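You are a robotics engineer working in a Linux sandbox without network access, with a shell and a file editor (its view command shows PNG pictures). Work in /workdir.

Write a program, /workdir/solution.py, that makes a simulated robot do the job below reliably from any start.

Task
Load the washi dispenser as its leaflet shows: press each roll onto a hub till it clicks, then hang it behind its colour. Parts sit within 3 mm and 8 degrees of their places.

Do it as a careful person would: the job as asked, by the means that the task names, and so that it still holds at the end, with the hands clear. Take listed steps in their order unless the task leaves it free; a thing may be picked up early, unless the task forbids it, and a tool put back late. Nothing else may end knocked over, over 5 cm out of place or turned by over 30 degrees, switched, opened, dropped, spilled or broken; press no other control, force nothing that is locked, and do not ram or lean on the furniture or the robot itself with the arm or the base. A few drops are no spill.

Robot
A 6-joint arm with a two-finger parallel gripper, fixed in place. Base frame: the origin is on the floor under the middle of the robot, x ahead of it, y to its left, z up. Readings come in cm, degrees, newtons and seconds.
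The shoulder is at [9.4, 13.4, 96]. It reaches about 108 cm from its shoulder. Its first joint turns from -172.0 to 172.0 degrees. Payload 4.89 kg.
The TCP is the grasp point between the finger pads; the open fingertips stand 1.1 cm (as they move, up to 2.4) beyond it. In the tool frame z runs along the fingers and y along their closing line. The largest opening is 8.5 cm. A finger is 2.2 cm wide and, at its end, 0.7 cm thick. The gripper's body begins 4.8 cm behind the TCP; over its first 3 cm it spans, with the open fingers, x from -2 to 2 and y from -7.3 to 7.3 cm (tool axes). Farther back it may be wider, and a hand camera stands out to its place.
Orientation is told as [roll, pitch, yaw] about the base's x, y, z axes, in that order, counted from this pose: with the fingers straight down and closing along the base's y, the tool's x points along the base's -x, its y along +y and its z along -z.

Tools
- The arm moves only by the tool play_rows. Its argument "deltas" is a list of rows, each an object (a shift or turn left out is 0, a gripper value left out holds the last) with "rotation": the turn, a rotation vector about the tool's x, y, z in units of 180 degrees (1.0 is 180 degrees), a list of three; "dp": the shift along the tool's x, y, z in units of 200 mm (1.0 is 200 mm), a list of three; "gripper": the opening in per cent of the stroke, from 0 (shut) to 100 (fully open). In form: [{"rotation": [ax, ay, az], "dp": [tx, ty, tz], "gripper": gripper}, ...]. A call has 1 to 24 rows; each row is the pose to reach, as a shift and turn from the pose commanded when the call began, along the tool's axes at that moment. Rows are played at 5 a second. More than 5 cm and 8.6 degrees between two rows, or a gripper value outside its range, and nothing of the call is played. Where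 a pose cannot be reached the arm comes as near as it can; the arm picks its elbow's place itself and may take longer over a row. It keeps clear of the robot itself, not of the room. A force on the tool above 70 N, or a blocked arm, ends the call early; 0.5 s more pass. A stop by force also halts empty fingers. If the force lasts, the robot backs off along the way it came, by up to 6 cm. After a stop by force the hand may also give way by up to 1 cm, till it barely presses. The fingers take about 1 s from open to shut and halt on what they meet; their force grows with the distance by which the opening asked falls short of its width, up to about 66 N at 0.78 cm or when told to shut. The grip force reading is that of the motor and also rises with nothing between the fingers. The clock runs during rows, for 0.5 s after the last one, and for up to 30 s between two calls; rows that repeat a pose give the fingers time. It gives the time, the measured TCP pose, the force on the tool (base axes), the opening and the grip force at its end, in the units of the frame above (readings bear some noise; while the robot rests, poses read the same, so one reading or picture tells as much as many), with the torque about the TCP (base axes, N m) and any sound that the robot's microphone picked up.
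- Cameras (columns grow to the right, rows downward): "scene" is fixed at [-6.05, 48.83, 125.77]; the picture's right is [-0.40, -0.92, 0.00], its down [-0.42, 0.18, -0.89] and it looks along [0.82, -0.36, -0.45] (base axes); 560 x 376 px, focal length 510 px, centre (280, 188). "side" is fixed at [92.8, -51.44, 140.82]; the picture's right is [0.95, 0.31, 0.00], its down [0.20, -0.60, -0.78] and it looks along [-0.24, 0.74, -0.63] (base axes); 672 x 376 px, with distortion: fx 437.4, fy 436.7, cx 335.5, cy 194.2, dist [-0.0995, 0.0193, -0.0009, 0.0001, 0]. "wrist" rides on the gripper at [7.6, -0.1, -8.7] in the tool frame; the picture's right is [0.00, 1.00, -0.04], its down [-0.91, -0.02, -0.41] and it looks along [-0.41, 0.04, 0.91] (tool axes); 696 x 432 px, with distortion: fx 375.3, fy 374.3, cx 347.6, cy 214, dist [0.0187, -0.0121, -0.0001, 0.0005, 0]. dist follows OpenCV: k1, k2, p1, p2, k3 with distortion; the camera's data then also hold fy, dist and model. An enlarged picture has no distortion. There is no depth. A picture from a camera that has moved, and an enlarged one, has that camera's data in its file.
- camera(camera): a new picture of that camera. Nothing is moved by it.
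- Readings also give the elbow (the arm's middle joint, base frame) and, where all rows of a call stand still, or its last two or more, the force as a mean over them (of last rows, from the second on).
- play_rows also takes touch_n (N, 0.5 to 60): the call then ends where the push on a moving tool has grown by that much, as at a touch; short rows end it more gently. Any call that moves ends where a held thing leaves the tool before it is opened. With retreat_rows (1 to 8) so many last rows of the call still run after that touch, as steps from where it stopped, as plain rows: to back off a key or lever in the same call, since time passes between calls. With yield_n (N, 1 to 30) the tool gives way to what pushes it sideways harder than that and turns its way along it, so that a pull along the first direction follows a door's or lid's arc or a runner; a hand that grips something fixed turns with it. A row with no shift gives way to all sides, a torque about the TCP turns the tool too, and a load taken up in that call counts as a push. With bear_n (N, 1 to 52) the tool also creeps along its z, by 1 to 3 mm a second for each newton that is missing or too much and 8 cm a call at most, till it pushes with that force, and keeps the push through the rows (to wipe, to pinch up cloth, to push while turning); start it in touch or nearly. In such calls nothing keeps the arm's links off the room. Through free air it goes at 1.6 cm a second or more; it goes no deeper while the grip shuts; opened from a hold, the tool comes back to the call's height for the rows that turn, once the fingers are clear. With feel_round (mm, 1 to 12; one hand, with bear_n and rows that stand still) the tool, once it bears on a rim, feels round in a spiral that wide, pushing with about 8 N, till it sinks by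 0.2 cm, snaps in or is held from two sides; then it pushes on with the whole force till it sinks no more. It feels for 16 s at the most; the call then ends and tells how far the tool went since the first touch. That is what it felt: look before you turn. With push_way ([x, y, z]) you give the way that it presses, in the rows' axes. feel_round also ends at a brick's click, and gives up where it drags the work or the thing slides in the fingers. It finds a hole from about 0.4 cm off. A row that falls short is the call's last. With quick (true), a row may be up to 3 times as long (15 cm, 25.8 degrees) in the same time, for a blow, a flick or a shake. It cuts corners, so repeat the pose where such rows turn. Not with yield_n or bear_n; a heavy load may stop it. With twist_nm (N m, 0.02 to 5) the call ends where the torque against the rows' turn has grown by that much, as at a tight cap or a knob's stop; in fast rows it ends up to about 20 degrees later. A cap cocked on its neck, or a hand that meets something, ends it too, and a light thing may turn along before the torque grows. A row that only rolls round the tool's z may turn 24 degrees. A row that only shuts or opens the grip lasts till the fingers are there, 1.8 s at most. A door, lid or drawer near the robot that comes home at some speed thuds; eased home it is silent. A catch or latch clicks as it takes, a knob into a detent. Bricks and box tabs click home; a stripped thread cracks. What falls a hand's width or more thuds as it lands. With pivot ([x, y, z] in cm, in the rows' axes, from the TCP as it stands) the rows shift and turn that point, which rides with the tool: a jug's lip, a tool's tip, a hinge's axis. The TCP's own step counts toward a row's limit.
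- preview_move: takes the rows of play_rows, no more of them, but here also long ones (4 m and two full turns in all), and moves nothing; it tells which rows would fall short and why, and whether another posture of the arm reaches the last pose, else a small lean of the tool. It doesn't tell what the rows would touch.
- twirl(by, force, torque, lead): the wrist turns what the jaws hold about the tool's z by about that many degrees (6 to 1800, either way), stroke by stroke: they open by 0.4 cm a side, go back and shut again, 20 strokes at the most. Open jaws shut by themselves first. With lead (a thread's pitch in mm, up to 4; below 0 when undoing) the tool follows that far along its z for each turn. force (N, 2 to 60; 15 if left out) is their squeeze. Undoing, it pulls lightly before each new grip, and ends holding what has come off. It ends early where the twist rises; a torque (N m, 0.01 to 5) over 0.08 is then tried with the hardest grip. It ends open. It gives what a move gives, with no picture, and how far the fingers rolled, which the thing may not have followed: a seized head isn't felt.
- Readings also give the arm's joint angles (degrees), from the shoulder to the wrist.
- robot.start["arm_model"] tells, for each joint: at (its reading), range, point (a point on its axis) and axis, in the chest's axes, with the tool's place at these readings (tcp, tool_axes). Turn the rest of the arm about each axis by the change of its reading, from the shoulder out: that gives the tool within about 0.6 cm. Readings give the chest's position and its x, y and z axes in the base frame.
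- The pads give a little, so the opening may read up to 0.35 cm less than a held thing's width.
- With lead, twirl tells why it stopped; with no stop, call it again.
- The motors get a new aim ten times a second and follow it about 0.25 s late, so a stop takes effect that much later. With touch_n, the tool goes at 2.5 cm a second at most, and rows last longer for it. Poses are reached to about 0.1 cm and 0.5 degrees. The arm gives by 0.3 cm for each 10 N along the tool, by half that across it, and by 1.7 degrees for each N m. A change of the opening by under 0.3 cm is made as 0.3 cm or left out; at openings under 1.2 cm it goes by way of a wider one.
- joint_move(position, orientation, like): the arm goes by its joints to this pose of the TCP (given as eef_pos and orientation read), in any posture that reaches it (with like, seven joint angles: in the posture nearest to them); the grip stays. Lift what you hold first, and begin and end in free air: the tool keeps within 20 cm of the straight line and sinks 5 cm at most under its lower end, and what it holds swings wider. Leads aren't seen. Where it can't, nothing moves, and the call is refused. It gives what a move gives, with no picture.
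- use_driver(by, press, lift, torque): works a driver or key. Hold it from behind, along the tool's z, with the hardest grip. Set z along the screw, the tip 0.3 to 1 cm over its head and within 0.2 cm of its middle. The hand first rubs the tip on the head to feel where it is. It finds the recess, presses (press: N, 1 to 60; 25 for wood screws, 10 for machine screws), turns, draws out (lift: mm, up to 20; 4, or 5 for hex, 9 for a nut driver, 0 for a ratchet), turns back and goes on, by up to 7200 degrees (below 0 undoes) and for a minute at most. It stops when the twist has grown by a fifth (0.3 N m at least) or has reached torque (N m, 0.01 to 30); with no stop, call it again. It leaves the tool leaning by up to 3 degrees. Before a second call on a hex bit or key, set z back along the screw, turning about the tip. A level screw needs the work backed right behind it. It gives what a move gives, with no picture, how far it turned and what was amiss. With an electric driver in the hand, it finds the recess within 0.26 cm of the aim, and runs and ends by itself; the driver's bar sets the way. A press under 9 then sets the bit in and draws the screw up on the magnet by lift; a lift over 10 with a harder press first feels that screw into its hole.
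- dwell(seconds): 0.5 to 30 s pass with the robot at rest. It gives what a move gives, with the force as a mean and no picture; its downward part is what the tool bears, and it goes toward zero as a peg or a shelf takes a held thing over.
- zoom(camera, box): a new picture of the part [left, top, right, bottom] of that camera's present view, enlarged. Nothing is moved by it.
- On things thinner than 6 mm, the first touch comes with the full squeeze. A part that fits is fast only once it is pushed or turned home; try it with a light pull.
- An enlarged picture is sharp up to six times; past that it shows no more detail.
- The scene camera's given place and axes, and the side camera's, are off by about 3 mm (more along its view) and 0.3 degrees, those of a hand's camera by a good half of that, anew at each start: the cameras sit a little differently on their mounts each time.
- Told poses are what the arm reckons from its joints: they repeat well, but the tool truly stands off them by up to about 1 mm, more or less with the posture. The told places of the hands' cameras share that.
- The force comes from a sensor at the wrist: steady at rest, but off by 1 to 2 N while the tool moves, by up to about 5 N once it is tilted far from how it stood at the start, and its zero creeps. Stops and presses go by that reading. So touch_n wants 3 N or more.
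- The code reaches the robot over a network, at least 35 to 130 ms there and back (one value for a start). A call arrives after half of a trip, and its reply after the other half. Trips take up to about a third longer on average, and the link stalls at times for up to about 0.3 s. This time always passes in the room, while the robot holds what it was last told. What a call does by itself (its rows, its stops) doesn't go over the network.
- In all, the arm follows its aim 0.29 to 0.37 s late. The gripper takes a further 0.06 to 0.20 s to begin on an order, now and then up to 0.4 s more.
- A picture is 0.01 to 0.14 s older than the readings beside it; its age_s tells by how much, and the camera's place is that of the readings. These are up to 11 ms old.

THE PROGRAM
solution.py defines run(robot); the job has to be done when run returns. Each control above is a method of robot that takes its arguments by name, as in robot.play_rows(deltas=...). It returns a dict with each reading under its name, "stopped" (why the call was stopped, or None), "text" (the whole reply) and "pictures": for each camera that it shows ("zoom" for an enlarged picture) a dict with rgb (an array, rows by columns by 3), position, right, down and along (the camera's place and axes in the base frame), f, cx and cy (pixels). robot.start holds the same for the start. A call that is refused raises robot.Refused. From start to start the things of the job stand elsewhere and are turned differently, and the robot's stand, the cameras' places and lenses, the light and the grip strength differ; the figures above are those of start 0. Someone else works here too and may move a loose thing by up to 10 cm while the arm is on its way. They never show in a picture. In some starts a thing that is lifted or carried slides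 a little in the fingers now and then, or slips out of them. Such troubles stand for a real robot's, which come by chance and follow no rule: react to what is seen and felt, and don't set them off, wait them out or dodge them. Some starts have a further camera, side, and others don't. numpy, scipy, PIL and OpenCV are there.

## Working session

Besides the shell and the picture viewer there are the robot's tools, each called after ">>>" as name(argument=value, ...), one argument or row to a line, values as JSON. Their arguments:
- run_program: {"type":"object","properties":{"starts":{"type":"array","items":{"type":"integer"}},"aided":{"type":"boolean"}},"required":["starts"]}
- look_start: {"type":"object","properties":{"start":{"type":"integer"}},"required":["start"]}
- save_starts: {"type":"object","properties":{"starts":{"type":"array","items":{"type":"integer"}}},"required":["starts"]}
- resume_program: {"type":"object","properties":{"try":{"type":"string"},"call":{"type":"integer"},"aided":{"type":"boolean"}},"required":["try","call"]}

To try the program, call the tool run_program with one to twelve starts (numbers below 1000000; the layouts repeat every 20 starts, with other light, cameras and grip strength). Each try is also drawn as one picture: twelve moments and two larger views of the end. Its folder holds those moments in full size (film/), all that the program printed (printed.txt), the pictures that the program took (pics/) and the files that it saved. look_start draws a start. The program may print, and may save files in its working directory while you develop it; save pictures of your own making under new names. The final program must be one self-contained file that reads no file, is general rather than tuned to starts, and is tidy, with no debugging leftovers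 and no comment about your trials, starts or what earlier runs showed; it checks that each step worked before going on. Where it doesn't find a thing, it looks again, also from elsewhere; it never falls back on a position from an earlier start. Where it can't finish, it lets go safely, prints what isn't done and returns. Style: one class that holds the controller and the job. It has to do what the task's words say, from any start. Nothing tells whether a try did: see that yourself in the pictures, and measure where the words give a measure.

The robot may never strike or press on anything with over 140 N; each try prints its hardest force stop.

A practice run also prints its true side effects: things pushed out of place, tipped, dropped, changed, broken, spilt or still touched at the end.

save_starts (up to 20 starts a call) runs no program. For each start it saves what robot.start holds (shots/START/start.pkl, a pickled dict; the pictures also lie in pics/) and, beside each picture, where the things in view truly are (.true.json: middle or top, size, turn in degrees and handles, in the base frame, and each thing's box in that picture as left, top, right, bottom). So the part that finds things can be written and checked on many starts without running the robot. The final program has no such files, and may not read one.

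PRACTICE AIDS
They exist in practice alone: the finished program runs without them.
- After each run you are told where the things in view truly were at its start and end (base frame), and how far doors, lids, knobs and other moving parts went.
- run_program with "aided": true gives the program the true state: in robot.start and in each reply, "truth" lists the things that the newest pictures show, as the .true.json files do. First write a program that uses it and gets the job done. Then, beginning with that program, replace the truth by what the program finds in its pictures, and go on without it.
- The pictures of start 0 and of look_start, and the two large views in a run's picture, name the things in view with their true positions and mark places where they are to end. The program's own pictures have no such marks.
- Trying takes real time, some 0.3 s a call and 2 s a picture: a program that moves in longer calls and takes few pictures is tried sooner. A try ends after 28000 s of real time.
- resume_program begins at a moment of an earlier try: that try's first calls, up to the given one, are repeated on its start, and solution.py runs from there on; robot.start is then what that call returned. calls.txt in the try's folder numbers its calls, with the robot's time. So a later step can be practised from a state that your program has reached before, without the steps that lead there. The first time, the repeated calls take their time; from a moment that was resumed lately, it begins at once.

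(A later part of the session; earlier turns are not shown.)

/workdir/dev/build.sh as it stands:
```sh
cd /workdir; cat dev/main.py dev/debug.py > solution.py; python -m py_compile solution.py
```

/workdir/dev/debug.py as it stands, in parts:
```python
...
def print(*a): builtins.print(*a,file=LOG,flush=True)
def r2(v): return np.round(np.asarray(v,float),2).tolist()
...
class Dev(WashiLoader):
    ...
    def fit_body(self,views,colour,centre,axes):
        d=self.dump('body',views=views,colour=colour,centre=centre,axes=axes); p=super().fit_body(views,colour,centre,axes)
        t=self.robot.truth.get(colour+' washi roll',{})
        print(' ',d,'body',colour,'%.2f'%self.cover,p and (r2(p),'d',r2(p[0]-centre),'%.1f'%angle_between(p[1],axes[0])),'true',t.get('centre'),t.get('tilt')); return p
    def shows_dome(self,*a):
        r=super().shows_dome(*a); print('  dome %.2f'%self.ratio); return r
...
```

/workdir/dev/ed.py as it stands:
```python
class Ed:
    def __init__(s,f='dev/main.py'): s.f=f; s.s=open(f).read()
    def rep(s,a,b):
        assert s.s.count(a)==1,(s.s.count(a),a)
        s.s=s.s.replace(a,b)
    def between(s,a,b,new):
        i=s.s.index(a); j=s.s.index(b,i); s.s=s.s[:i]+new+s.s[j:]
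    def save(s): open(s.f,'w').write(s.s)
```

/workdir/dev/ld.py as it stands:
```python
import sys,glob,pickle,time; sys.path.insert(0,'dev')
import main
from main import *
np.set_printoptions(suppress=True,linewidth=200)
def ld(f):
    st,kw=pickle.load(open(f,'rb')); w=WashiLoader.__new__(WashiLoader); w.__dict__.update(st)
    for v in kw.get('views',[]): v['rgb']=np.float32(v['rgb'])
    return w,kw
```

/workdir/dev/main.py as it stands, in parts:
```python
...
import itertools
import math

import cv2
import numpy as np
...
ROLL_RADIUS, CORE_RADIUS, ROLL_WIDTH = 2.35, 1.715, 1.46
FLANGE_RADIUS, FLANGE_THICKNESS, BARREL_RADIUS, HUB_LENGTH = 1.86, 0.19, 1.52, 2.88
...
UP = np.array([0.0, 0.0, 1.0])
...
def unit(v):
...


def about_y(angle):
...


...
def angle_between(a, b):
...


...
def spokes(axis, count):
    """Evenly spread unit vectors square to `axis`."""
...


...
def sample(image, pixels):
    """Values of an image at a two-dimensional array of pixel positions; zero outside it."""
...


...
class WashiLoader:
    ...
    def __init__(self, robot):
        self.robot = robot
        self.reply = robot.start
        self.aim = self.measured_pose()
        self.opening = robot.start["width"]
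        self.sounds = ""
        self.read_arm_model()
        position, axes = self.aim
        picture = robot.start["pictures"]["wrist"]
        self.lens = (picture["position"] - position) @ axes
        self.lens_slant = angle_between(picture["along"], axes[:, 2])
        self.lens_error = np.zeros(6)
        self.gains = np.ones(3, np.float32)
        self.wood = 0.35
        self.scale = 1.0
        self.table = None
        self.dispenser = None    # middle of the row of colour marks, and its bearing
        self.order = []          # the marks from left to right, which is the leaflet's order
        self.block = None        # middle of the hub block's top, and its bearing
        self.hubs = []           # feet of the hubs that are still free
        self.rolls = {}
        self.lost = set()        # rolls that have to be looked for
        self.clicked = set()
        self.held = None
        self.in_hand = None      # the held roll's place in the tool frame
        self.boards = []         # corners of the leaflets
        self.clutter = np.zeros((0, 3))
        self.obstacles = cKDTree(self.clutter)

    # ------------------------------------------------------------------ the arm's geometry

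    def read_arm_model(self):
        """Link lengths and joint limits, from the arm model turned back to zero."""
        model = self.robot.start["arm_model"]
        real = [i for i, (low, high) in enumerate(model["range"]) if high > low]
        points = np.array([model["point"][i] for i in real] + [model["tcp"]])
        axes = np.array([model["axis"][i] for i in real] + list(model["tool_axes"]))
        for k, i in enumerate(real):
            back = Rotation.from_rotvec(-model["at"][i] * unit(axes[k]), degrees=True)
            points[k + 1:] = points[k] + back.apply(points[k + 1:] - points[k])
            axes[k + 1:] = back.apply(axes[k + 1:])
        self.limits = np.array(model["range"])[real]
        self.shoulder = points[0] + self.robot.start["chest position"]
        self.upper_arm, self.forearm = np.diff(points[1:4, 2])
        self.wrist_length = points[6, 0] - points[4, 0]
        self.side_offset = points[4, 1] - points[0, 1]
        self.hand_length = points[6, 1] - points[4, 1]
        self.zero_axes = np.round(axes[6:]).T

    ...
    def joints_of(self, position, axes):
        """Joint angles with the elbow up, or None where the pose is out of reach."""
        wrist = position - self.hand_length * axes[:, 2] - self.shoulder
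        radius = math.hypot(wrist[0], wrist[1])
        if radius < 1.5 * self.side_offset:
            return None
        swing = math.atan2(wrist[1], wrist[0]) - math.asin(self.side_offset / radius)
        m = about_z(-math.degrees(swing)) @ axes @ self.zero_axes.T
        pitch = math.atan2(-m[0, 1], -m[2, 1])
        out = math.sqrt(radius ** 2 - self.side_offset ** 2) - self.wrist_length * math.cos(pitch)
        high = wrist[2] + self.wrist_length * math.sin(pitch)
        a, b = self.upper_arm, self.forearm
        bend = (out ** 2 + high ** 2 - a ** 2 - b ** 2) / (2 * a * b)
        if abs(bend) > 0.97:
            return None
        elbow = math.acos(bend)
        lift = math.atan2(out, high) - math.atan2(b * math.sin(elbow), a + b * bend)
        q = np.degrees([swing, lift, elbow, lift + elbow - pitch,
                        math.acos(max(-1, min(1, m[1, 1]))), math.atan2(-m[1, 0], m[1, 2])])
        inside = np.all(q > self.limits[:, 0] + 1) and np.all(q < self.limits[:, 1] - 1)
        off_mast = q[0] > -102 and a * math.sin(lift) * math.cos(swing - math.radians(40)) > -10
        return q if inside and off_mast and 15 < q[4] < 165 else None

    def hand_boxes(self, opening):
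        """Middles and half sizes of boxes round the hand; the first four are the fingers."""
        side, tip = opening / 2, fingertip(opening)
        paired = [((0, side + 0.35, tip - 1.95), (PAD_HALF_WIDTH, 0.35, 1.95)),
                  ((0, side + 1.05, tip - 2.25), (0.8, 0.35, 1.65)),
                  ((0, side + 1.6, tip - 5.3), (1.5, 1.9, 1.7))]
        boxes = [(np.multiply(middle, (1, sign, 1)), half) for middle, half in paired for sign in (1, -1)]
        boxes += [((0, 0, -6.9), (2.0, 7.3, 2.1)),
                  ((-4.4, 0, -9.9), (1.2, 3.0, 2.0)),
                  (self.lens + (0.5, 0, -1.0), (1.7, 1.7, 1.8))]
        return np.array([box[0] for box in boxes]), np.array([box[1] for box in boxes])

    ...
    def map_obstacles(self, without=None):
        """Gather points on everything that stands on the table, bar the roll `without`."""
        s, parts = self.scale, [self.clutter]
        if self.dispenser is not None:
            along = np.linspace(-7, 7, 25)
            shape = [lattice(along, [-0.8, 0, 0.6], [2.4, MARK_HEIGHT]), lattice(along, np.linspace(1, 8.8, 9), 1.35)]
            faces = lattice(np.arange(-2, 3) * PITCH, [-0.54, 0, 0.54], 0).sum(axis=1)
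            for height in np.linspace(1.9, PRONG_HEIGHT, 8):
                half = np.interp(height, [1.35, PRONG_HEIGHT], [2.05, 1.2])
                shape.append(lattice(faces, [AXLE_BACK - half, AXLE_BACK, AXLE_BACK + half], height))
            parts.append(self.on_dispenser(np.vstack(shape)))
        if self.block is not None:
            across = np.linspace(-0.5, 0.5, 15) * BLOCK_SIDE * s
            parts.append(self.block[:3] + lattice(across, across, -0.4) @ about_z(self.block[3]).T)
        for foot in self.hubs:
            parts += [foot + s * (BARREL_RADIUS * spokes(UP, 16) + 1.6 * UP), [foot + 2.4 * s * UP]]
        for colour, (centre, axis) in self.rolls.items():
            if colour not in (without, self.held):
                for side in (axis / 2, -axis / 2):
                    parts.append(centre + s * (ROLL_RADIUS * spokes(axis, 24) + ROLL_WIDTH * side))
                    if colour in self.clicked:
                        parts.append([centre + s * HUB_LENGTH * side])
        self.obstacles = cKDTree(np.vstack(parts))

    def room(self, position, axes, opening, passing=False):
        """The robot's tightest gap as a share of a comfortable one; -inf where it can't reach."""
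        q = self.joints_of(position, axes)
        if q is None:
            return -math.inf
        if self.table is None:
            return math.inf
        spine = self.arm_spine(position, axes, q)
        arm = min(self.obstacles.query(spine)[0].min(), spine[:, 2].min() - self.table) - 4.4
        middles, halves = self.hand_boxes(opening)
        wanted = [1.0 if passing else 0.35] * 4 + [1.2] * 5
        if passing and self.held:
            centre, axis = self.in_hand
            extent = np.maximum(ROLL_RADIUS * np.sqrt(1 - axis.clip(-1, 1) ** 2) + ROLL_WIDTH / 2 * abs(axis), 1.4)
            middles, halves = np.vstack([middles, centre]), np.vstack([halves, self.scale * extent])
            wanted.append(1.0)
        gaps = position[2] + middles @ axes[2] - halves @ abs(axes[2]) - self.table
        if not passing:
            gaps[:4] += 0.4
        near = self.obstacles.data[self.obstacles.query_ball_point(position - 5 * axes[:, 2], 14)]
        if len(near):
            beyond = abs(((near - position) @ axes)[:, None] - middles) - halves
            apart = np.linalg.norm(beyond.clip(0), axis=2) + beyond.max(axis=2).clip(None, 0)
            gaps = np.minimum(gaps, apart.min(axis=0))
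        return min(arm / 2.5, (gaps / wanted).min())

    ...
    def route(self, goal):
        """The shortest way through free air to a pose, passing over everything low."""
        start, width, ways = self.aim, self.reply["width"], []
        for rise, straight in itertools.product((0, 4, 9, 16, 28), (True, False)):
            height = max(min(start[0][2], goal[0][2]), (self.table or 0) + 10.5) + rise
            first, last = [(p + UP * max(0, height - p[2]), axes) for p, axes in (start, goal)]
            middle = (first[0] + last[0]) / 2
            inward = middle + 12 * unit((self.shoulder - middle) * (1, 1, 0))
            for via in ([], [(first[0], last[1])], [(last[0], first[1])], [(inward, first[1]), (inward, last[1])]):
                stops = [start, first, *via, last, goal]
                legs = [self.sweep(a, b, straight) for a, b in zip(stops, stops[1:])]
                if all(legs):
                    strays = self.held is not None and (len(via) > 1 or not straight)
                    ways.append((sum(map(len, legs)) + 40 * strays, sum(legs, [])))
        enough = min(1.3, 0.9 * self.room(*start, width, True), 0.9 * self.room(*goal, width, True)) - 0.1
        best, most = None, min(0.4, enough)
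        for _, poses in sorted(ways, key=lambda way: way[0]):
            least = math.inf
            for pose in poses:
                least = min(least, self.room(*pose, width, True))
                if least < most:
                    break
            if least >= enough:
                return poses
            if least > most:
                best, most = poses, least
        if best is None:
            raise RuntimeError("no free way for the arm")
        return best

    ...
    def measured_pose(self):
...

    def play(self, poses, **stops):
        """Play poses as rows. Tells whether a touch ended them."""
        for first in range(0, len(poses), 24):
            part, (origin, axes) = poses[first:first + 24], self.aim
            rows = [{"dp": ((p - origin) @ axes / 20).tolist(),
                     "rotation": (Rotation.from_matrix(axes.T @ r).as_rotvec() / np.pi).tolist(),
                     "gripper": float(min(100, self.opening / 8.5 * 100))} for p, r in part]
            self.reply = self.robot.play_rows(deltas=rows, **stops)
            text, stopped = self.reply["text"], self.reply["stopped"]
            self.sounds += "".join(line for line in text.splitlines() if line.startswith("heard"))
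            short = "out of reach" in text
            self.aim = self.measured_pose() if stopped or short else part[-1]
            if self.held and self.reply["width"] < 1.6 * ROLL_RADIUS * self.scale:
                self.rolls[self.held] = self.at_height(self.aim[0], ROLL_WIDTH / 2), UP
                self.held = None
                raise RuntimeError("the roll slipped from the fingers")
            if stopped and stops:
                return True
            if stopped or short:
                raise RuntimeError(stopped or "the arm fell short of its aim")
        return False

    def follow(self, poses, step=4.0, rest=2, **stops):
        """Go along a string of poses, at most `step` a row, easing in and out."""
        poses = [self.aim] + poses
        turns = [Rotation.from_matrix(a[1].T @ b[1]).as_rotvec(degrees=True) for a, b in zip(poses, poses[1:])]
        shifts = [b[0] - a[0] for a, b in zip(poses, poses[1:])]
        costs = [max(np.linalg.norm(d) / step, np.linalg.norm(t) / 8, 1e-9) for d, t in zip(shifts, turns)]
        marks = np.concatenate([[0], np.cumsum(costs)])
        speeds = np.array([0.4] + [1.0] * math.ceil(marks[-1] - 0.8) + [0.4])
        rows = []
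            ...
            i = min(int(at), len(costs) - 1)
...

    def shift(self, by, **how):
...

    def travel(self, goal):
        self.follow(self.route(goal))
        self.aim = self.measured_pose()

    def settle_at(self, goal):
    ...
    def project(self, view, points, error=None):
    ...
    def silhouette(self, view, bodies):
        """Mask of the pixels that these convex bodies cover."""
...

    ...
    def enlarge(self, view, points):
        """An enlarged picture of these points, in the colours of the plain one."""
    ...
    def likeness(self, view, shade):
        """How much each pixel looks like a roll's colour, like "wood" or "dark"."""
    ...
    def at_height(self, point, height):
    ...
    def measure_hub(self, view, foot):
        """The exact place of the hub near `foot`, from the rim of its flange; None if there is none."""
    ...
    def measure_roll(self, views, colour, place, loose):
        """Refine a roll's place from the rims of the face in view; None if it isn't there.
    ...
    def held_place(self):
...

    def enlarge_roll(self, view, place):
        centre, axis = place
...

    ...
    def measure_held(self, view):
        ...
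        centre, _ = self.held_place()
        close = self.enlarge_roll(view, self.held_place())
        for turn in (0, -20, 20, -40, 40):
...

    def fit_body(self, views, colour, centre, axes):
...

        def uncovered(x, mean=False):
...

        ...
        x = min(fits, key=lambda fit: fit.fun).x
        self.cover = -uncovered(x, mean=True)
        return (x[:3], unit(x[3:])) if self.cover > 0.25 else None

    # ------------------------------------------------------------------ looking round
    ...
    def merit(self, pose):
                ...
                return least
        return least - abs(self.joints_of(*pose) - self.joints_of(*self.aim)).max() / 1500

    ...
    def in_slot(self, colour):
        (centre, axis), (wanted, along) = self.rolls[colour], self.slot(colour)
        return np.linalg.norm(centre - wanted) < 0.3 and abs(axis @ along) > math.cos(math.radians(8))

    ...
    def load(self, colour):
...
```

```bash
cd /workdir; cut -c1-200 runs/013_start4/log.txt | awk '!s[$0]++' | head -40; ls runs/013_start4 | head -30 | tr '\n' ' '
```

```text
  d01 disp 1.0 [0.04, -0.05, 0.13, 0.09]
  d02 disp 1.0 [0.11, -0.01, 0.11, 0.03]
  d03 disp 1.0 [-0.0, 0.03, 0.09, -0.01]
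  d04 disp 1.0 [-0.09, 0.08, 0.11, -0.2]
  d05 disp 1.0 [-0.0, -0.07, 0.12, -0.29]
calib True 0.99 disp [32.96, -55.93, 76.45, -40.77] s 0.9905 table 73.12 lens [-0.07, 0.06, 0.12, -0.02, 0.03, 0.06] true ([73.1, 78.5], [14.0, 9.7, 5.4], -41.0)
PICK red #48 t77
red: no free grasp
  d07 body red 0.54 ([[28.21, -73.5, 73.82], [-0.0, 0.01, 1.0]], 'd', [0.05, -0.18, -0.49], '0.5') true [28.2, -73.4, 73.8] 0
  d08 roll red loose 1.0 ([28.22, -73.48, 73.83], 'd', [0.0, 0.02, 0.02], '0.2') true [28.2, -73.4, 73.8]
PICK red #65 t110
  d09 body red 0.54 ([[28.23, -73.49, 73.83], [0.0, 0.0, 1.0]], 'd', [0.01, -0.12, -0.48], '0.3') true [28.2, -73.4, 73.8] 0
  d10 roll red loose 1.0 ([28.24, -73.47, 73.85], 'd', [0.01, 0.02, 0.02], '0.3') true [28.2, -73.4, 73.8]
PICK red #82 t134
  d11 body red 0.54 ([[28.22, -73.49, 73.85], [0.0, 0.01, 1.0]], 'd', [-0.02, -0.13, -0.46], '0.3') true [28.2, -73.4, 73.8] 0
  d12 roll red loose 1.0 ([28.22, -73.47, 73.86], 'd', [0.0, 0.02, 0.01], '0.1') true [28.2, -73.4, 73.8]
PICK red #99 t158
  d13 body red 0.54 ([[28.24, -73.46, 73.88], [0.01, 0.0, 1.0]], 'd', [0.03, -0.1, -0.43], '0.4') true [28.2, -73.4, 73.8] 0
  d14 roll red loose 1.0 ([28.25, -73.45, 73.88], 'd', [0.01, 0.0, 0.0], '0.7') true [28.2, -73.4, 73.8]
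PICK red #116 t181
  d15 body red 0.54 ([[28.22, -73.49, 73.84], [0.01, 0.0, 1.0]], 'd', [0.08, -0.15, -0.47], '0.4') true [28.2, -73.4, 73.8] 0
  d16 roll red loose 1.0 ([28.22, -73.47, 73.85], 'd', [0.0, 0.02, 0.01], '0.5') true [28.2, -73.4, 73.8]
PICK red #133 t205
  d17 body red 0.54 ([[28.22, -73.5, 73.83], [0.0, 0.01, 1.0]], 'd', [-0.0, -0.14, -0.48], '0.5') true [28.2, -73.4, 73.8] 0
  d18 roll red loose 0.96 ([28.23, -73.47, 73.84], 'd', [0.01, 0.03, 0.01], '0.2') true [28.2, -73.4, 73.8]
PICK red #150 t228
  d19 body red 0.54 ([[28.24, -73.47, 73.87], [0.0, 0.0, 1.0]], 'd', [0.13, -0.12, -0.45], '0.3') true [28.2, -73.4, 73.8] 0
  d20 roll red loose 1.0 ([28.25, -73.45, 73.87], 'd', [0.0, 0.02, 0.01], '0.3') true [28.2, -73.4, 73.8]
PICK red #167 t252
  d21 body red 0.54 ([[28.22, -73.49, 73.81], [0.0, 0.01, 1.0]], 'd', [0.09, -0.03, -0.5], '0.5') true [28.2, -73.4, 73.8] 0
  d22 roll red loose 0.93 ([28.23, -73.45, 73.83], 'd', [0.01, 0.03, 0.03], '0.1') true [28.2, -73.4, 73.8]
PICK red #184 t276
  d23 body red 0.54 ([[28.23, -73.48, 73.86], [0.0, 0.01, 1.0]], 'd', [0.11, -0.14, -0.45], '0.4') true [28.2, -73.4, 73.8] 0
  d24 roll red loose 1.0 ([28.23, -73.46, 73.87], 'd', [0.0, 0.02, 0.01], '0.1') true [28.2, -73.4, 73.8]
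PICK red #201 t300
  d25 body red 0.54 ([[28.22, -73.49, 73.82], [0.0, 0.01, 1.0]], 'd', [-0.01, -0.15, -0.49], '0.4') true [28.2, -73.4, 73.8] 0
  d26 roll red loose 0.99 ([28.24, -73.46, 73.83], 'd', [0.01, 0.03, 0.02], '0.2') true [28.2, -73.4, 73.8]
PICK red #218 t323
  d27 body red 0.54 ([[28.21, -73.47, 73.83], [0.0, 0.01, 1.0]], 'd', [0.09, -0.13, -0.48], '0.5') true [28.2, -73.4, 73.8] 0
  d28 roll red loose 0.99 ([28.21, -73.45, 73.85], 'd', [-0.0, 0.03, 0.01], '0.1') true [28.2, -73.4, 73.8]
calls.txt d01_disp.pkl d02_disp.pkl d03_disp.pkl d04_disp.pkl d05_disp.pkl d06_calib.pkl d07_body.pkl d08_roll.pkl d09_body.pkl d100_roll.pkl d101_hub.pkl d102_roll.pkl d103_roll.pkl d104_disp.pkl d105_disp.pkl d106_body.pkl d107_body.pkl d108_roll.pkl d109_body.pkl d10_roll.pkl d110_roll.pkl d111_body.pkl d112_roll.pkl d113_body.pkl d114_roll.pkl d115_body.pkl d116_roll.pkl d117_body.pkl d118_roll.pkl 
```

```bash
cd /workdir; grep -v "^   #" runs/013_start11/log.txt | cut -c1-170 | tail -42; grep -h dome runs/013*/log.txt | tr '\n' ' '
```

```text
PICK green #137 t251
  d25 roll green  0.99 ([83.03, -26.78, 73.14], 'd', [-0.02, 0.03, 0.0], '0.0') true [82.9, -26.8, 73.2]
  in hand [[-0.03, 0.0, 1.73], [0.01, -0.0, -1.0]] w 4.45
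  d26 roll green loose 1.0 ([66.94, 1.64, 86.85], 'd', [0.02, -0.04, 0.0], '0.6') true [66.9, 1.7, 86.8]
  d27 hub 1.0 ([67.25, 1.63, 74.12], [0.06, -0.02, 0.0])
  lowered: off [0.04, -0.03, 0.06] F [0.0, 0.0, 0.1]
PICK green #155 t286
  d28 roll green  0.98 ([67.26, 1.67, 74.99], 'd', [0.01, 0.04, 0.0], '0.0') true [67.2, 1.7, 75.0]
  in hand [[-0.75, -0.0, 1.22], [0.94, -0.0, -0.34]] w 4.35
  d29 roll green loose 0.98 ([81.77, -7.45, 82.9], 'd', [0.11, -0.01, 0.03], '0.3') true [81.6, -7.5, 82.9]
  dome 2.33
  d30 disp 1.0 [-0.07, 0.0, -0.08, -0.11]
  lowered: off [0.0, 0.03, 0.2] F [-0.3, 0.8, -0.1]
  d31 disp 1.0 [-0.03, -0.0, 0.02, 0.09]
  d32 body green 0.55 ([[81.47, -7.38, 76.3], [0.97, -0.24, -0.05]], 'd', [-0.13, 0.16, -0.13], '3.1') true [81.5, -7.4, 76.5] 90
PICK blue #182 t340
  d33 roll blue  0.98 ([93.75, -31.64, 73.14], 'd', [-0.09, -0.03, 0.0], '0.0') true [93.7, -31.6, 73.2]
  in hand [[-0.18, 0.0, 1.88], [0.17, -0.0, -0.99]] w 4.4
  d34 roll blue loose 1.0 ([74.6, 7.18, 86.99], 'd', [0.03, 0.01, 0.0], '0.4') true [74.5, 7.2, 87.0]
  d35 hub 1.0 ([74.02, 5.51, 74.12], [0.13, 0.05, 0.0])
  lowered: off [-0.04, -0.07, -0.0] F [0.1, 0.6, 0.6]
PICK blue #200 t375
  d36 roll blue  0.9 ([73.97, 5.47, 74.99], 'd', [-0.04, -0.04, 0.0], '0.0') true [73.9, 5.5, 75.0]
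  in hand [[-0.8, -0.0, 1.3], [0.91, 0.0, -0.42]] w 4.4
  d37 roll blue loose 1.0 ([84.47, -8.28, 82.95], 'd', [-0.03, 0.01, 0.01], '0.4') true [84.4, -8.3, 82.9]
  dome 2.15
  d38 disp 1.0 [-0.03, 0.02, 0.04, -0.05]
  lowered: off [0.01, 0.02, 0.09] F [-0.5, -0.3, 0.4]
  d39 disp 1.0 [0.06, -0.01, 0.01, 0.21]
  d40 body blue 0.55 ([[84.48, -8.17, 76.41], [-0.97, 0.25, 0.06]], 'd', [-0.07, 0.12, -0.0], '3.4') true [84.4, -8.2, 76.5] 90
PICK blue #222 t416
  d41 roll blue  0.21 None true [84.4, -8.2, 76.5]
blue: the roll isn't where it was
  d42 body blue 0.42 ([[84.48, -8.21, 76.52], [-0.97, 0.26, 0.01]], 'd', [-0.46, -0.04, 2.94], '89.1') true [84.4, -8.2, 76.5] 90
  dome 0.69
  d43 roll blue loose 0.34 None true [84.4, -8.2, 76.5]
  d44 disp 1.0 [0.06, -0.04, 0.02, -0.04]
  d45 body red 0.52 ([[75.84, -6.03, 76.32], [0.97, -0.26, -0.01]], 'd', [0.09, -0.02, -0.1], '0.4') true [75.9, -6.0, 76.5] 90
  d46 body orange 0.47 ([[78.58, -6.7, 76.09], [0.97, -0.25, -0.03]], 'd', [-0.09, 0.07, -0.33], '1.9') true [78.7, -6.8, 76.5] 90
  d47 body green 0.53 ([[81.55, -7.44, 76.33], [0.97, -0.25, 0.01]], 'd', [-0.04, 0.1, -0.09], '0.4') true [81.5, -7.5, 76.5] 90
  d48 body blue 0.49 ([[84.62, -8.25, 76.44], [0.96, -0.26, 0.05]], 'd', [0.11, 0.05, 0.02], '2.8') true [84.4, -8.2, 76.5] 90
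not done: ['orange']
  dome 2.32   dome 2.56   dome 2.33   dome 2.15   dome 0.69   dome 2.97   dome 2.89   dome 1.99   dome 0.33   dome 2.21   dome 0.32   dome 3.01   dome 2.63   dome 2.78   dome 3.00   dome 1.00   dome 1.05   dome 1.03   dome 1.11   dome 1.12   dome 1.01   dome 0.87   dome 0.98 
```

```bash
cd /workdir; grep -n "" runs/013_start7/log.txt | cut -c1-190 | sed -n 22,62p
```

```text
22:  d14 disp 1.0 [-0.03, -0.02, -0.02, 0.0]
23:   #92 t167 [] stopped in row 20: TOUCH F [0.3, 1.6, 0.4] w 4.51
24:  lowered: off [-0.04, -0.07, 0.14] F [0.3, 1.6, 0.4]
25:  d15 disp 1.0 [-0.03, -0.02, -0.01, -0.28]
26:  d16 body red 0.56 ([[72.0, -15.48, 76.47], [0.8, 0.6, 0.06]], 'd', [-0.0, -0.04, -0.05], '3.7') true [72.0, -15.5, 76.8] 90
27:PICK orange #99 t177
28:  d17 roll orange  1.0 ([87.56, -32.32, 73.2], 'd', [0.18, -0.18, 0.0], '0.0') true [87.6, -32.4, 73.3]
29:orange: the fingers didn't close on the roll
30:  d18 body orange 0.45 ([[95.08, -34.57, 73.19], [-0.02, 0.0, 1.0]], 'd', [0.05, -0.06, -0.46], '1.1') true [95.1, -34.6, 73.3] 0
31:  d19 roll orange loose 1.0 ([95.03, -34.56, 73.23], 'd', [-0.05, 0.01, 0.04], '0.8') true [95.1, -34.6, 73.3]
32:PICK orange #124 t220
33:  d20 roll orange  0.99 ([95.08, -34.58, 73.23], 'd', [0.06, -0.02, 0.0], '0.0') true [95.1, -34.6, 73.3]
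34:  in hand [[-0.14, 0.0, 1.92], [0.17, -0.0, -0.99]] w 4.48
35:  d21 roll orange loose 1.0 ([59.12, 4.13, 87.15], 'd', [-0.03, -0.06, 0.0], '0.5') true [59.2, 4.2, 87.2]
36:  d22 hub 0.95 ([58.5, 2.27, 74.2], [0.09, -0.07, -0.0])
37:   #139 t252 [] stopped in row 15: TOUCH F [0.5, 0.5, 0.2] w 4.48
38:  lowered: off [0.07, -0.07, 0.21] F [0.5, 0.5, 0.2]
39:   #142 t255 ['heard: snap']  F [-2.1, 3.1, 15.8] w 4.48
40:PICK orange #145 t260
41:  d23 roll orange  0.73 ([58.64, 2.5, 75.09], 'd', [0.14, 0.23, 0.0], '0.0') true [58.6, 2.3, 75.2]
42:  in hand [[-0.8, 0.0, 1.24], [0.91, -0.0, -0.42]] w 4.51
43:  d24 roll orange loose 0.97 ([74.46, -13.5, 83.03], 'd', [0.14, 0.16, 0.13], '0.1') true [74.5, -13.5, 83.2]
44:  dome 3.00
45:  d25 disp 1.0 [-0.04, -0.03, -0.03, 0.03]
46:   #162 t296 [] stopped in row 19: TOUCH F [0.6, 1.9, 0.1] w 4.51
47:  lowered: off [-0.03, -0.02, 0.17] F [0.6, 1.9, 0.1]
48:  d26 disp 1.0 [0.0, -0.01, -0.01, -0.14]
49:  d27 body orange 0.38 ([[74.29, -13.69, 76.3], [0.81, 0.59, 0.02]], 'd', [-0.2, -0.08, -0.23], '1.0') true [74.4, -13.7, 76.8] 90
50:  d28 body orange 0.40 ([[65.3, -36.42, 79.31], [0.18, 0.06, 0.98]], 'd', [2.28, -9.62, 1.03], '11.2') true [74.4, -13.7, 76.8] 90
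51:  dome 1.00
52:  d29 roll orange loose 0.06 None true [74.4, -13.7, 76.8]
53:PICK orange #186 t336
54:  d30 roll orange  0.0 None true [74.4, -13.7, 76.8]
55:orange: the fingers didn't close on the roll
56:  d31 body orange 0.48 ([[57.11, -30.77, 76.5], [0.76, 0.6, -0.27]], 'd', [-1.86, 1.74, 2.84], '105.7') true [74.4, -13.7, 76.8] 90
57:  dome 1.05
58:  d32 roll orange loose 0.04 None true [74.4, -13.7, 76.8]
59:PICK orange #213 t391
60:  d33 roll orange  0.0 None true [74.4, -13.7, 76.8]
61:orange: the fingers didn't close on the roll
62:  d34 body orange 0.50 ([[46.3, -16.13, 75.57], [0.56, 0.79, -0.25]], 'd', [-3.56, 1.3, 1.92], '104.2') true [74.4, -13.7, 76.8] 90
```

```bash
cd /workdir; cat > dev/v1.py <<'E'
from ld import *
rows=[]
for f,i in [('runs/013_start7/d27_body.pkl',0),('runs/013_start7/d27_body.pkl',1),('runs/013_start7/d28_body.pkl',0),('runs/013_start11/d46_body.pkl',1)]:
    w,k=ld(f); v=k['views'][i]
    print(w.wood,w.gains)
    rows.append(np.hstack([v['rgb'].clip(0,255),np.repeat(w.likeness(v,k['colour'])[...,None],3,2)*255]))
cv2.imwrite('dev/o.png',cv2.resize(np.uint8(np.vstack(rows))[...,::-1],None,fx=0.7,fy=0.7,interpolation=cv2.INTER_AREA))
E
PYTHONPATH=dev python dev/v1.py
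```

```text
Traceback (most recent call last):
  File "/workdir/dev/v1.py", line 1, in <module>
    from ld import *
  File "/workdir/dev/ld.py", line 2, in <module>
    import main
  File "/workdir/dev/main.py", line 9, in <module>
    import cv2
ModuleNotFoundError: No module named 'cv2'
```

View /workdir/dev/o.png

```text
The path /workdir/dev/o.png does not exist. Please provide a valid path.
```

```bash
cd /workdir; python dev/v1.py
```

```text
0.38104790449142456 [0.9144385 1.0168777 1.0833334]
0.38104790449142456 [0.9144385 1.0168777 1.0833334]
0.38104790449142456 [0.9144385 1.0168777 1.0833334]
0.44136035442352295 [1.        0.9827957 1.017647 ]
```

View /workdir/dev/o.png

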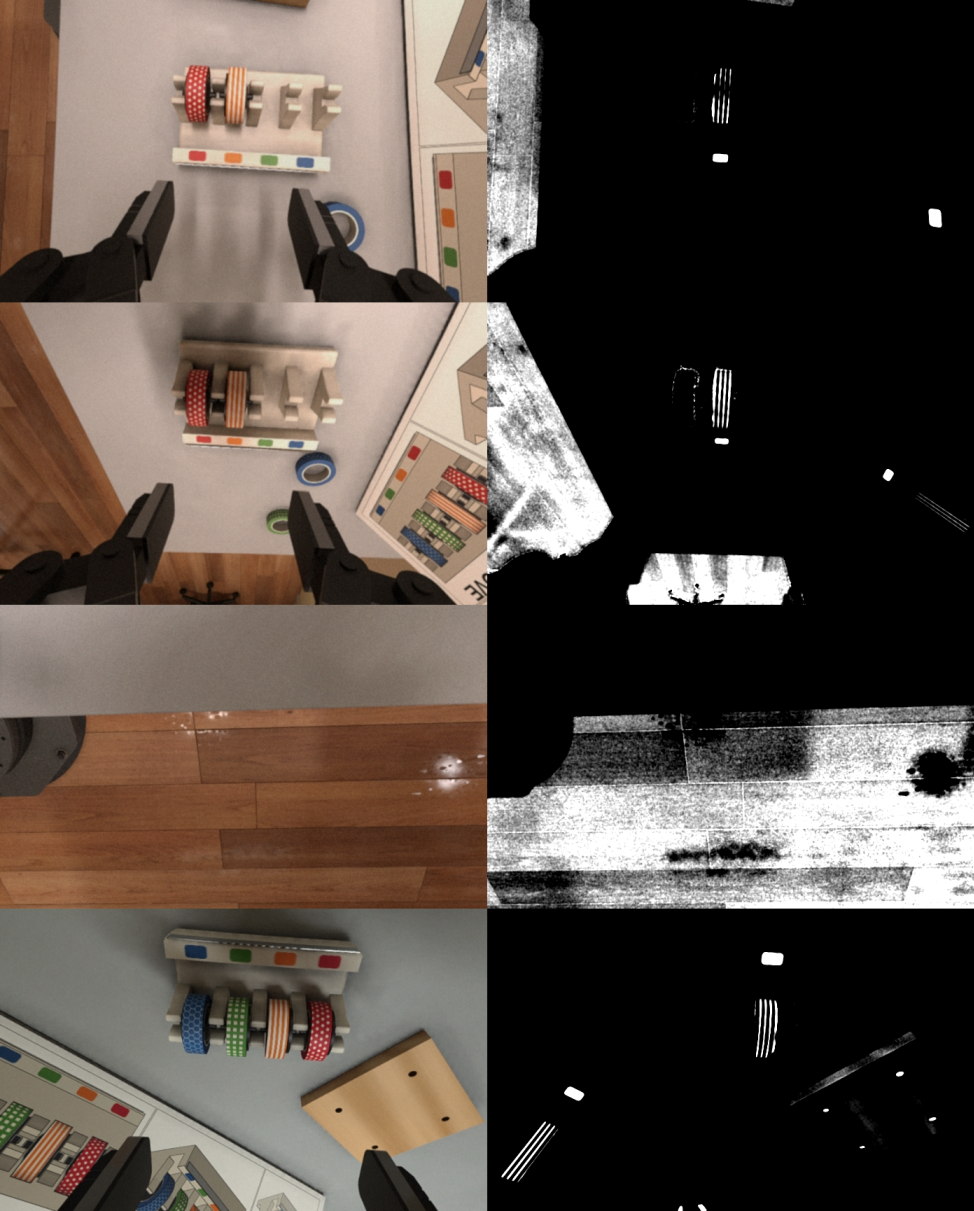

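```bash
cd /workdir; cp dev/main.py dev/main_v1.py; python - <<'E'
import sys; sys.path.insert(0,'dev')
from ed import Ed
e=Ed()
e.rep("import math\n","import math\nimport re\n")
e.rep("""        self.obstacles = cKDTree(self.clutter)

""","""        self.obstacles = cKDTree(self.clutter)
        self.barred = []         # poses at which the arm was hindered

""")
e.rep("""        real = [i for i, (low""","""        self.joint_numbers = real = [i for i, (low""")
e.rep("if abs(bend) > 0.97:","if abs(bend) > 0.998:")
e.between("        inside = np.all(q > self.limits","    def hand_boxes","""        return q if np.all(q > self.limits[:, 0]) and np.all(q < self.limits[:, 1]) else None

    def ease(self, q, position):
        \"\"\"How far a posture is from the joints' ends and from the robot itself; 1 is comfortable.\"\"\"
        elbow_to_mast = self.upper_arm * math.sin(math.radians(min(q[1], 0))) * math.cos(math.radians(q[0] - 40))
        return min(abs(q[:, None] - self.limits).min() / 2 - 0.5, (q[0] + 107) / 3, (elbow_to_mast + 13) / 2,
                   (q[2] - 10) / 4, (q[4] - 12) / 4, (144 - q[4]) / 5,
                   (np.linalg.norm((position - self.shoulder)[:2]) - 24) / 3)

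""")
e.rep("""        if self.table is None:
            return math.inf
        spine""","""        if any(np.linalg.norm(position - p) < 6 and np.trace(axes.T @ r) > 2.8 for p, r in self.barred):
            return -1.0
        if self.table is None:
            return self.ease(q, position)
        spine""")
e.rep("return min(arm / 2.5, (gaps / wanted).min())","return min(self.ease(q, position), arm / 2.5, (gaps / wanted).min())")
e.between("        enough = min(1.3,","        if best is None:\n            raise RuntimeError(\"no free way","""        at_start, at_goal = (0.9 * self.room(*end, width, True) - 0.1 for end in (start, goal))
        best, most = None, 0.3
        for _, poses in sorted(ways, key=lambda way: way[0]):
            least = math.inf
            for i, pose in enumerate(poses):
                room = self.room(*pose, width, True)
                if room < min(1.2, at_start + 0.1 * i, at_goal + 0.1 * (len(poses) - 1 - i)):
                    least = min(least, room)
                if least < most:
                    break
            if least == math.inf:
                return poses
            if least > most:
                best, most = poses, least
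""")
e.between("    def play(self","    def follow(","""    def check_reach(self, rows, poses):
        short = re.search(r"fall short: row (\\d+)", self.robot.preview_move(deltas=rows)["text"])
        if short:
            self.barred.append(poses[int(short[1]) - 1])
            raise RuntimeError("the arm would get in its own way")

    def play(self, poses, **stops):
        \"\"\"Play poses as rows. Tells whether a touch ended them.\"\"\"
        for first in range(0, len(poses), 22):
            part, (origin, axes) = poses[first:first + 22], self.aim
            rows = [{"dp": ((p - origin) @ axes / 20).tolist(),
                     "rotation": (Rotation.from_matrix(axes.T @ r).as_rotvec() / np.pi).tolist(),
                     "gripper": float(min(100, self.opening / 8.5 * 100))} for p, r in part]
            if len(poses) > 4:
                self.check_reach(rows, part)
            self.reply = self.robot.play_rows(deltas=rows, **stops)
            text, stopped = self.reply["text"], self.reply["stopped"]
            self.sounds += "".join(line for line in text.splitlines() if line.startswith("heard"))
            short = "out of reach" in text
            self.aim = self.measured_pose() if stopped or short else part[-1]
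            if self.held and self.reply["width"] < 1.6 * ROLL_RADIUS * self.scale:
                self.rolls[self.held] = self.at_height((origin + self.aim[0]) / 2, ROLL_WIDTH / 2), UP
                self.held = None
                raise RuntimeError("the roll slipped from the fingers")
            if stopped and stops:
                return True
            if stopped or short:
                self.back_off([(origin, axes), *part])
                raise RuntimeError(stopped or "the arm fell short of its aim")
        return False

    def back_off(self, poses):
        \"\"\"After a hindrance, go back along these poses, and keep away from the place from now on.\"\"\"
        position, axes = self.aim
        if self.room(position, axes, self.reply["width"]) != -1.0:
            self.barred.append(self.aim)
            reached = np.argmin([np.linalg.norm(position - p) + 20 * np.linalg.norm(axes - r) for p, r in poses])
            self.follow(poses[max(0, reached - 6):max(1, reached)][::-1], step=1.5)

""")
e.rep("""        return least - abs(self.joints_of(*pose) - self.joints_of(*self.aim)).max() / 1500""",
"""        return least - abs(self.joints_of(*pose) - np.take(self.reply["joint angles"], self.joint_numbers)).max() / 1500""")
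e.save()
E
python - <<'E'
import pickle
s=pickle.load(open('/workdir/shots/0/start.pkl','rb')); print(s.keys()); print(s.get('joint angles'))
E
grep -h "reach" runs/013_start3/log.txt | head -2 | cut -c1-400
```

```text
dict_keys(['stopped', 'text', 't', 'eef_pos', 'orientation', 'wrist_force', 'torque', 'width', 'grasp_force', 'joint angles', 'elbow', 'chest position', 'chest axes', 'pictures', 'arm_model'])
[-14.2, -0.3, 0.0, 101.6, 101.4, 90.0, -14.1]
   #119 t212 ["out of reach, approached as far as the arm can: row 12 (row 12: the arm would meet the robot's body; short by 0.2 cm and 3.0 degrees)"]  F [0.2, -1.8, 0.8] w 5.68
```

```bash
cd /workdir; python - <<'E'
import sys; sys.path.insert(0,'dev')
from ed import Ed
e=Ed()
e.between("    def back_off(","    def follow(","")
e.rep("self.back_off([(origin, axes), *part])","self.barred.append(self.aim)")
e.rep("(144 - q[4]) / 5","(142 - q[4]) / 4")
e.rep("""    def travel(self, goal):
""","""    def travel(self, goal):
        if self.room(*self.aim, self.reply["width"], True) < -0.5:
            self.shift(7 * UP, step=1.5)
""")
e.rep("""        self.cover = -uncovered(x, mean=True)
        return (x[:3], unit(x[3:])) if self.cover > 0.25 else None
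""","""        place = x[:3], unit(x[3:])
        around = [values[self.silhouette(view, [self.hull(place, 1.2)]) > self.silhouette(view, [self.hull(place, 0.4)])]
                  for view, values in zip(views, maps)]
        self.cover = -uncovered(x, mean=True), np.concatenate([[0], *around]).mean()
        return place if self.cover[0] > 0.2 and self.cover[1] < -0.2 else None
""")
e.between("    def enlarge_roll(","    def shows_dome","""    def hull(self, place, margin):
        \"\"\"Points on the two rims of a roll that is larger by `margin` on all sides.\"\"\"
        centre, axis = place
        rim = centre + (self.scale * ROLL_RADIUS + margin) * spokes(axis, 24)
        return np.vstack([rim + side * (self.scale * ROLL_WIDTH / 2 + margin) * axis for side in (1, -1)])

""")
e.rep("self.enlarge_roll(view, self.held_place())","self.enlarge(view, self.hull(self.held_place(), 0.6))")
e.rep("""                for side in (axis / 2, -axis / 2):
                    parts.append(centre + s * (ROLL_RADIUS * spokes(axis, 24) + ROLL_WIDTH * side))
                    if colour in self.clicked:
                        parts.append([centre + s * HUB_LENGTH * side])
""","""                parts.append(self.hull((centre, axis), 0))
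                if colour in self.clicked:
                    parts.append(centre + s * HUB_LENGTH * np.outer([0.5, -0.5], axis))
""")
e.rep("np.linalg.norm(centre - wanted) < 0.3 and","np.linalg.norm(centre - wanted) < 0.55 and")
e.save()
d=Ed('dev/debug.py'); d.rep("'%.2f'%self.cover","r2(self.cover)"); d.save()
E
cat > dev/t4.py <<'E'
from ld import *
import re
for f in sorted(glob.glob('runs/013_start[1357]*/d*_body.pkl'))+sorted(glob.glob('runs/013_start4/d*_body.pkl'))[::12]:
    w,k=ld(f); p=w.fit_body(**k)
    print(f[14:-9],k['colour'][0],np.round(w.cover,2),end=' | ')
E
python dev/t4.py
```

```text
11/d16 r [ 0.57 -0.4 ] | 11/d24 o [ 0.47 -0.4 ] | 11/d32 g [ 0.55 -0.4 ] | 11/d40 b [ 0.55 -0.4 ] | 11/d42 b [ 0.42 -0.39] | 11/d45 r [ 0.52 -0.39] | 11/d46 o [ 0.47 -0.4 ] | 11/d47 g [ 0.53 -0.4 ] | 11/d48 b [ 0.49 -0.4 ] | 14/d13 r [ 0.56 -0.39] | 14/d15 o [ 0.47 -0.4 ] | 14/d24 o [ 0.51 -0.38] | 14/d50 g [ 0.55 -0.39] | 14/d52 g [ 0.43 -0.39] | 14/d58 g [ 0.55 -0.39] | 14/d66 b [ 0.56 -0.39] | 14/d68 b [ 0.39 -0.39] | 14/d74 b [ 0.56 -0.39] | 14/d76 r [ 0.51 -0.39] | 14/d77 o [ 0.5  -0.38] | 14/d78 g [ 0.54 -0.39] | 14/d79 b [ 0.5  -0.39] | 3/d16 r [ 0.57 -0.4 ] | 7/d16 r [ 0.56 -0.39] | 7/d18 o [ 0.45 -0.38] | 7/d27 o [ 0.38 -0.39] | 7/d28 o [0.41 0.48] | 7/d31 o [0.48 0.17] | 7/d34 o [0.5  0.28] | 7/d37 o [0.5  0.19] | 7/d40 o [0.5  0.17] | 7/d43 o [0.29 0.12] | 7/d46 o [0.52 0.14] | 7/d49 o [0.45 0.12] | 7/d53 g [ 0.51 -0.4 ] | 4/d07 r [ 0.54 -0.4 ] | 4/d123 b [ 0.53 -0.4 ] | 4/d145 b [ 0.53 -0.4 ] | 4/d23 r [ 0.54 -0.4 ] | 4/d47 r [ 0.54 -0.4 ] | 4/d71 o [ 0.51 -0.4 ] | 4/d95 o [ 0.51 -0.4 ] | 
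```

```bash
cd /workdir; grep -E "roll green|green:" runs/013_start14/log.txt | cut -c1-130 | head -20; cat > dev/v2.py <<'E'
from ld import *
ims=[]
for f in sys.argv[1:]:
    w,k=ld(glob.glob('runs/'+f+'*')[0]); rec=[]
    te=w.trace_edges
    def spy(view,points,*a):
        r=te(view,points,*a); rec.append((view,points,r)); return r
    w.trace_edges=spy
    fo=w.fit_outline
    def spy2(*a):
        x,ag=fo(*a); print(f,np.round(x,2),round(ag,2)); return x,ag
    w.fit_outline=spy2
    if 'foot' in k: w.measure_hub(k['views'][0],k['foot'])
    else: w.measure_roll(**k)
    v,pts,(found,n,good,seen)=rec[-len(k['views'])]
    px=w.project(v,pts); lo=np.int32(px.min(0)-25).clip(0); hi=np.int32(px.max(0)+25)
    im=np.uint8(v['rgb'].clip(0,255))[lo[1]:hi[1],lo[0]:hi[0]]; sc=420/max(im.shape[:2]); im=cv2.resize(im,None,fx=sc,fy=sc,interpolation=cv2.INTER_CUBIC)
    for p,q,g,s in zip(px,found,good,seen):
        cv2.circle(im,tuple(np.int32((p+.5-lo)*sc)),1,(255,0,255) if s else (0,0,255),-1)
        if s: cv2.circle(im,tuple(np.int32((q+.5-lo)*sc)),2,(255,255,0) if g else (255,0,0),1)
    o=np.zeros((420,420,3),np.uint8); o[:im.shape[0],:im.shape[1]]=im[:420,:420]; ims.append(o)
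while len(ims)%3 and len(ims)>3: ims.append(o*0)
cv2.imwrite('dev/o.png',np.vstack([np.hstack(ims[i:i+3]) for i in range(0,len(ims),3)])[...,::-1])
E
python dev/v2.py 013_start14/d29 013_start7/d23 013_start11/d41
```

```text
  d25 roll green  1.0 ([73.39, -26.51, 74.18], 'd', [-0.25, -0.04, 0.0], '0.0') true [73.3, -26.5, 74.1]
  d26 roll green loose 0.95 ([52.03, -3.99, 87.99], 'd', [-0.08, 0.0, 0.02], '0.1') true [52.0, -4.0, 87.9]
  d28 roll green  1.0 ([52.27, -3.81, 76.02], 'd', [0.1, 0.07, -0.0], '0.0') true [52.2, -3.9, 76.0]
  d29 roll green loose 0.54 None true [69.1, -14.3, 84.0]
  d30 roll green loose 0.54 None true [69.1, -14.3, 84.0]
  d31 roll green loose 0.49 None true [69.1, -14.3, 84.0]
  d32 roll green loose 0.14 None true [69.1, -14.3, 84.0]
  d33 roll green loose 0.46 None true [69.1, -14.3, 84.0]
green: can't make out the roll in the fingers
  d35 roll green loose 0.52 None true [69.1, -14.4, 83.8]
  d36 roll green loose 0.53 None true [69.1, -14.4, 83.8]
  d37 roll green loose 0.48 None true [69.1, -14.4, 83.8]
  d38 roll green loose 0.09 None true [69.1, -14.4, 83.8]
  d39 roll green loose 0.43 None true [69.1, -14.4, 83.8]
green: can't make out the roll in the fingers
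  d41 roll green loose 0.46 None true [69.0, -14.3, 83.9]
  d42 roll green loose 0.44 None true [69.0, -14.3, 83.9]
  d43 roll green loose 0.42 None true [69.0, -14.3, 83.9]
  d44 roll green loose 0.07 None true [69.0, -14.3, 83.9]
  d45 roll green loose 0.43 None true [69.0, -14.3, 83.9]
013_start14/d29 [-0.    0.    0.06 -0.29  1.06] 0.54
013_start14/d29 [-0.    0.    0.06 -0.29  1.06] 0.54
013_start7/d23 [0.14 0.23 0.   0.01 0.  ] 0.73
013_start11/d41 [-0.14  0.07 -0.    0.    0.  ] 0.21
013_start11/d41 [-0.12  0.07 -0.    0.    0.  ] 0.21
```

View /workdir/dev/o.png

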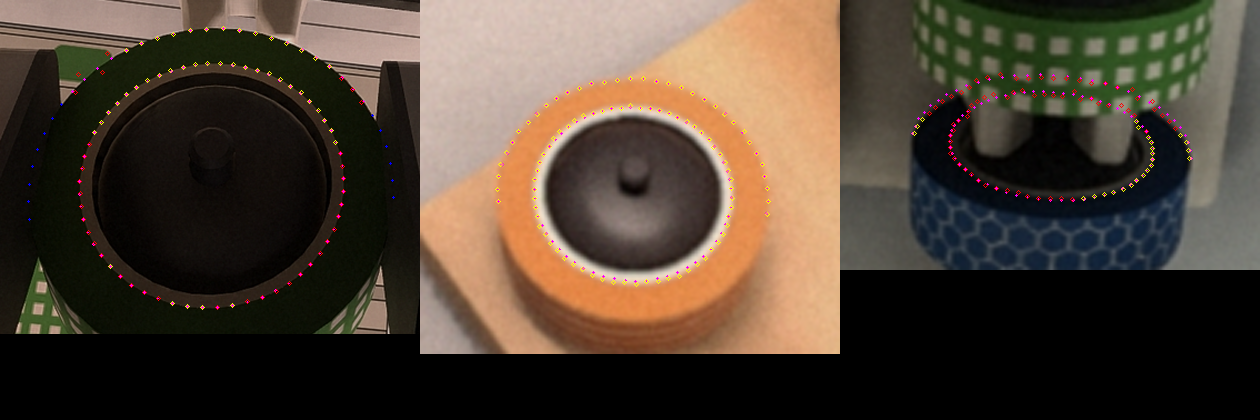

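```bash
cd /workdir; python - <<'E'
import sys; sys.path.insert(0,'dev')
from ed import Ed
e=Ed()
e.rep("""        profile = (sample(image, pixels) * weights[:, None]).sum(axis=2)
""","""        colours = sample(image, pixels)
        profile = (colours * weights[:, None]).sum(axis=2)
""")
e.rep("seen[:, 20] & (drop > 6), seen[:, 20]","seen[:, 20] & (drop > (0.1 * colours.mean(axis=(1, 2))).clip(1, 6)), seen[:, 20]")
e.save()
E
cat > dev/t5.py <<'E'
from ld import *
import collections
R=collections.defaultdict(list)
for f in sorted(sum([glob.glob(f'runs/{a}*/d*_roll.pkl') for a in sys.argv[1:]],[])):
    w,k=ld(f); fo=w.fit_outline
    def spy2(*a):
        x,w.ag=fo(*a); return x,w.ag
    w.fit_outline=spy2; p=w.measure_roll(**k)
    if w.ag<0.85: print(f[9:-9],k['colour'],'held' if w.held else '',round(w.ag,2),end=' | ')
E
python dev/t5.py 013_start14 013_start11 013_start3 013_start5
```

```text
start11/d41 blue  0.46 | start11/d43 blue  0.35 | start14/d30 green held 0.71 | start14/d31 green held 0.83 | start14/d32 green held 0.45 | start14/d33 green held 0.49 | start14/d36 green held 0.74 | start14/d37 green held 0.82 | start14/d38 green held 0.24 | start14/d39 green held 0.57 | start14/d42 green held 0.67 | start14/d43 green held 0.81 | start14/d44 green held 0.24 | start14/d45 green held 0.55 | start14/d51 green  0.16 | start14/d53 green  0.47 | start14/d54 green  0.43 | start14/d67 blue  0.5 | start14/d69 blue  0.61 | start14/d70 blue  0.33 | 
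```

```bash
cd /workdir; cat > dev/t6.py <<'E'
from ld import *
for f in ['013_start14/d29','013_start14/d26','013_start11/d29','013_start11/d37','013_start7/d24','013_start7/d21']:
    w,k=ld(glob.glob('runs/'+f+'*')[0]); fo=w.fit_outline
    def spy2(*a):
        x,w.ag=fo(*a); return x,w.ag
    w.fit_outline=spy2; p0=w.measure_roll(**k); axes=w.aim[1]; out=[]
    for turn in (0,-10,10,-20,20,-40,40):
        w.ag=0; p=w.measure_roll(k['views'],k['colour'],(k['place'][0],axes@about_y(turn)@w.in_hand[1]),True)
        out.append('%.2f:%s'%(w.ag,p and '%.2f/%.0f'%(np.linalg.norm(p[0]-p0[0]),angle_between(p[1],p0[1]))))
    print(f,'slant %.0f'%angle_between(k['views'][0]['position']-p0[0],p0[1]),*out)
E
python dev/t6.py; grep -B3 -A12 "slipped" runs/013_start7/log.txt | cut -c1-170 | head -40
```

```text
013_start14/d29 slant 28 0.91:0.00/0 0.91:0.00/0 0.91:0.00/0 0.71:0.21/3 0.83:0.00/0 0.45:None 0.49:None
013_start14/d26 slant 39 1.00:0.00/0 1.00:0.00/0 1.00:0.00/0 1.00:0.01/0 0.73:0.23/2 0.35:None 0.13:None
013_start11/d29 slant 28 0.98:0.00/0 0.98:0.00/0 0.98:0.00/0 1.00:0.00/0 0.99:0.01/0 0.34:None 0.86:0.50/59
013_start11/d37 slant 23 1.00:0.00/0 1.00:0.00/0 1.00:0.00/0 1.00:0.00/0 0.95:0.00/0 0.30:None 0.86:0.41/48
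013_start7/d24 slant 23 0.97:0.00/0 0.97:0.00/0 0.97:0.00/0 0.97:0.00/0 0.94:0.01/0 0.32:None 0.74:0.40/48
013_start7/d21 slant 28 1.00:0.00/0 1.00:0.00/0 1.00:0.00/0 1.00:0.01/0 1.00:0.00/0 0.67:0.39/52 0.38:None
  d52 roll green  0.89 ([94.15, -26.89, 73.2], 'd', [0.29, -0.27, 0.0], '0.0') true [94.1, -26.9, 73.3]
  in hand [[-0.17, 0.0, 1.86], [0.17, -0.0, -0.98]] w 4.51
   #465 t879 [] stopped in row 5: the held thing left the tool; the commanded pose is now the measured one F [1.1, -0.4, -1.5] w 0.45
green: the roll slipped from the fingers
  d53 body green 0.51 ([[90.94, -23.82, 73.23], [0.0, -0.0, 1.0]], 'd', [0.03, -0.1, -0.42], '0.1') true [91.0, -23.9, 73.3] 0
  d54 roll green loose 0.99 ([90.95, -23.81, 73.23], 'd', [0.01, 0.01, -0.0], '0.9') true [91.0, -23.9, 73.3]
PICK green #483 t911
  d55 roll green  0.95 ([90.93, -23.86, 73.23], 'd', [-0.02, -0.05, 0.0], '0.0') true [91.0, -23.9, 73.3]
  in hand [[0.03, 0.0, 1.74], [-0.0, 0.0, -1.0]] w 4.51
  d56 roll green loose 0.98 ([65.14, 6.28, 87.35], 'd', [0.1, -0.06, 0.06], '0.9') true [65.1, 6.3, 87.4]
  d57 hub 0.98 ([65.28, 6.43, 74.2], [0.17, -0.01, -0.0])
   #498 t941 [] stopped in row 15: TOUCH F [1.3, -0.8, -0.4] w 4.48
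  lowered: off [0.03, 0.0, 0.18] F [1.3, -0.8, -0.4]
   #502 t944 ['heard: snap']  F [-0.1, -1.2, 15.7] w 4.48
PICK green #505 t950
   #506 t954 ["out of reach, approached as far as the arm can: row 11 (row 11: the arm would meet the robot's body; short by 0.6 cm and 9.0 degrees)"]  F [2.7, 0.8, -0.6]
```

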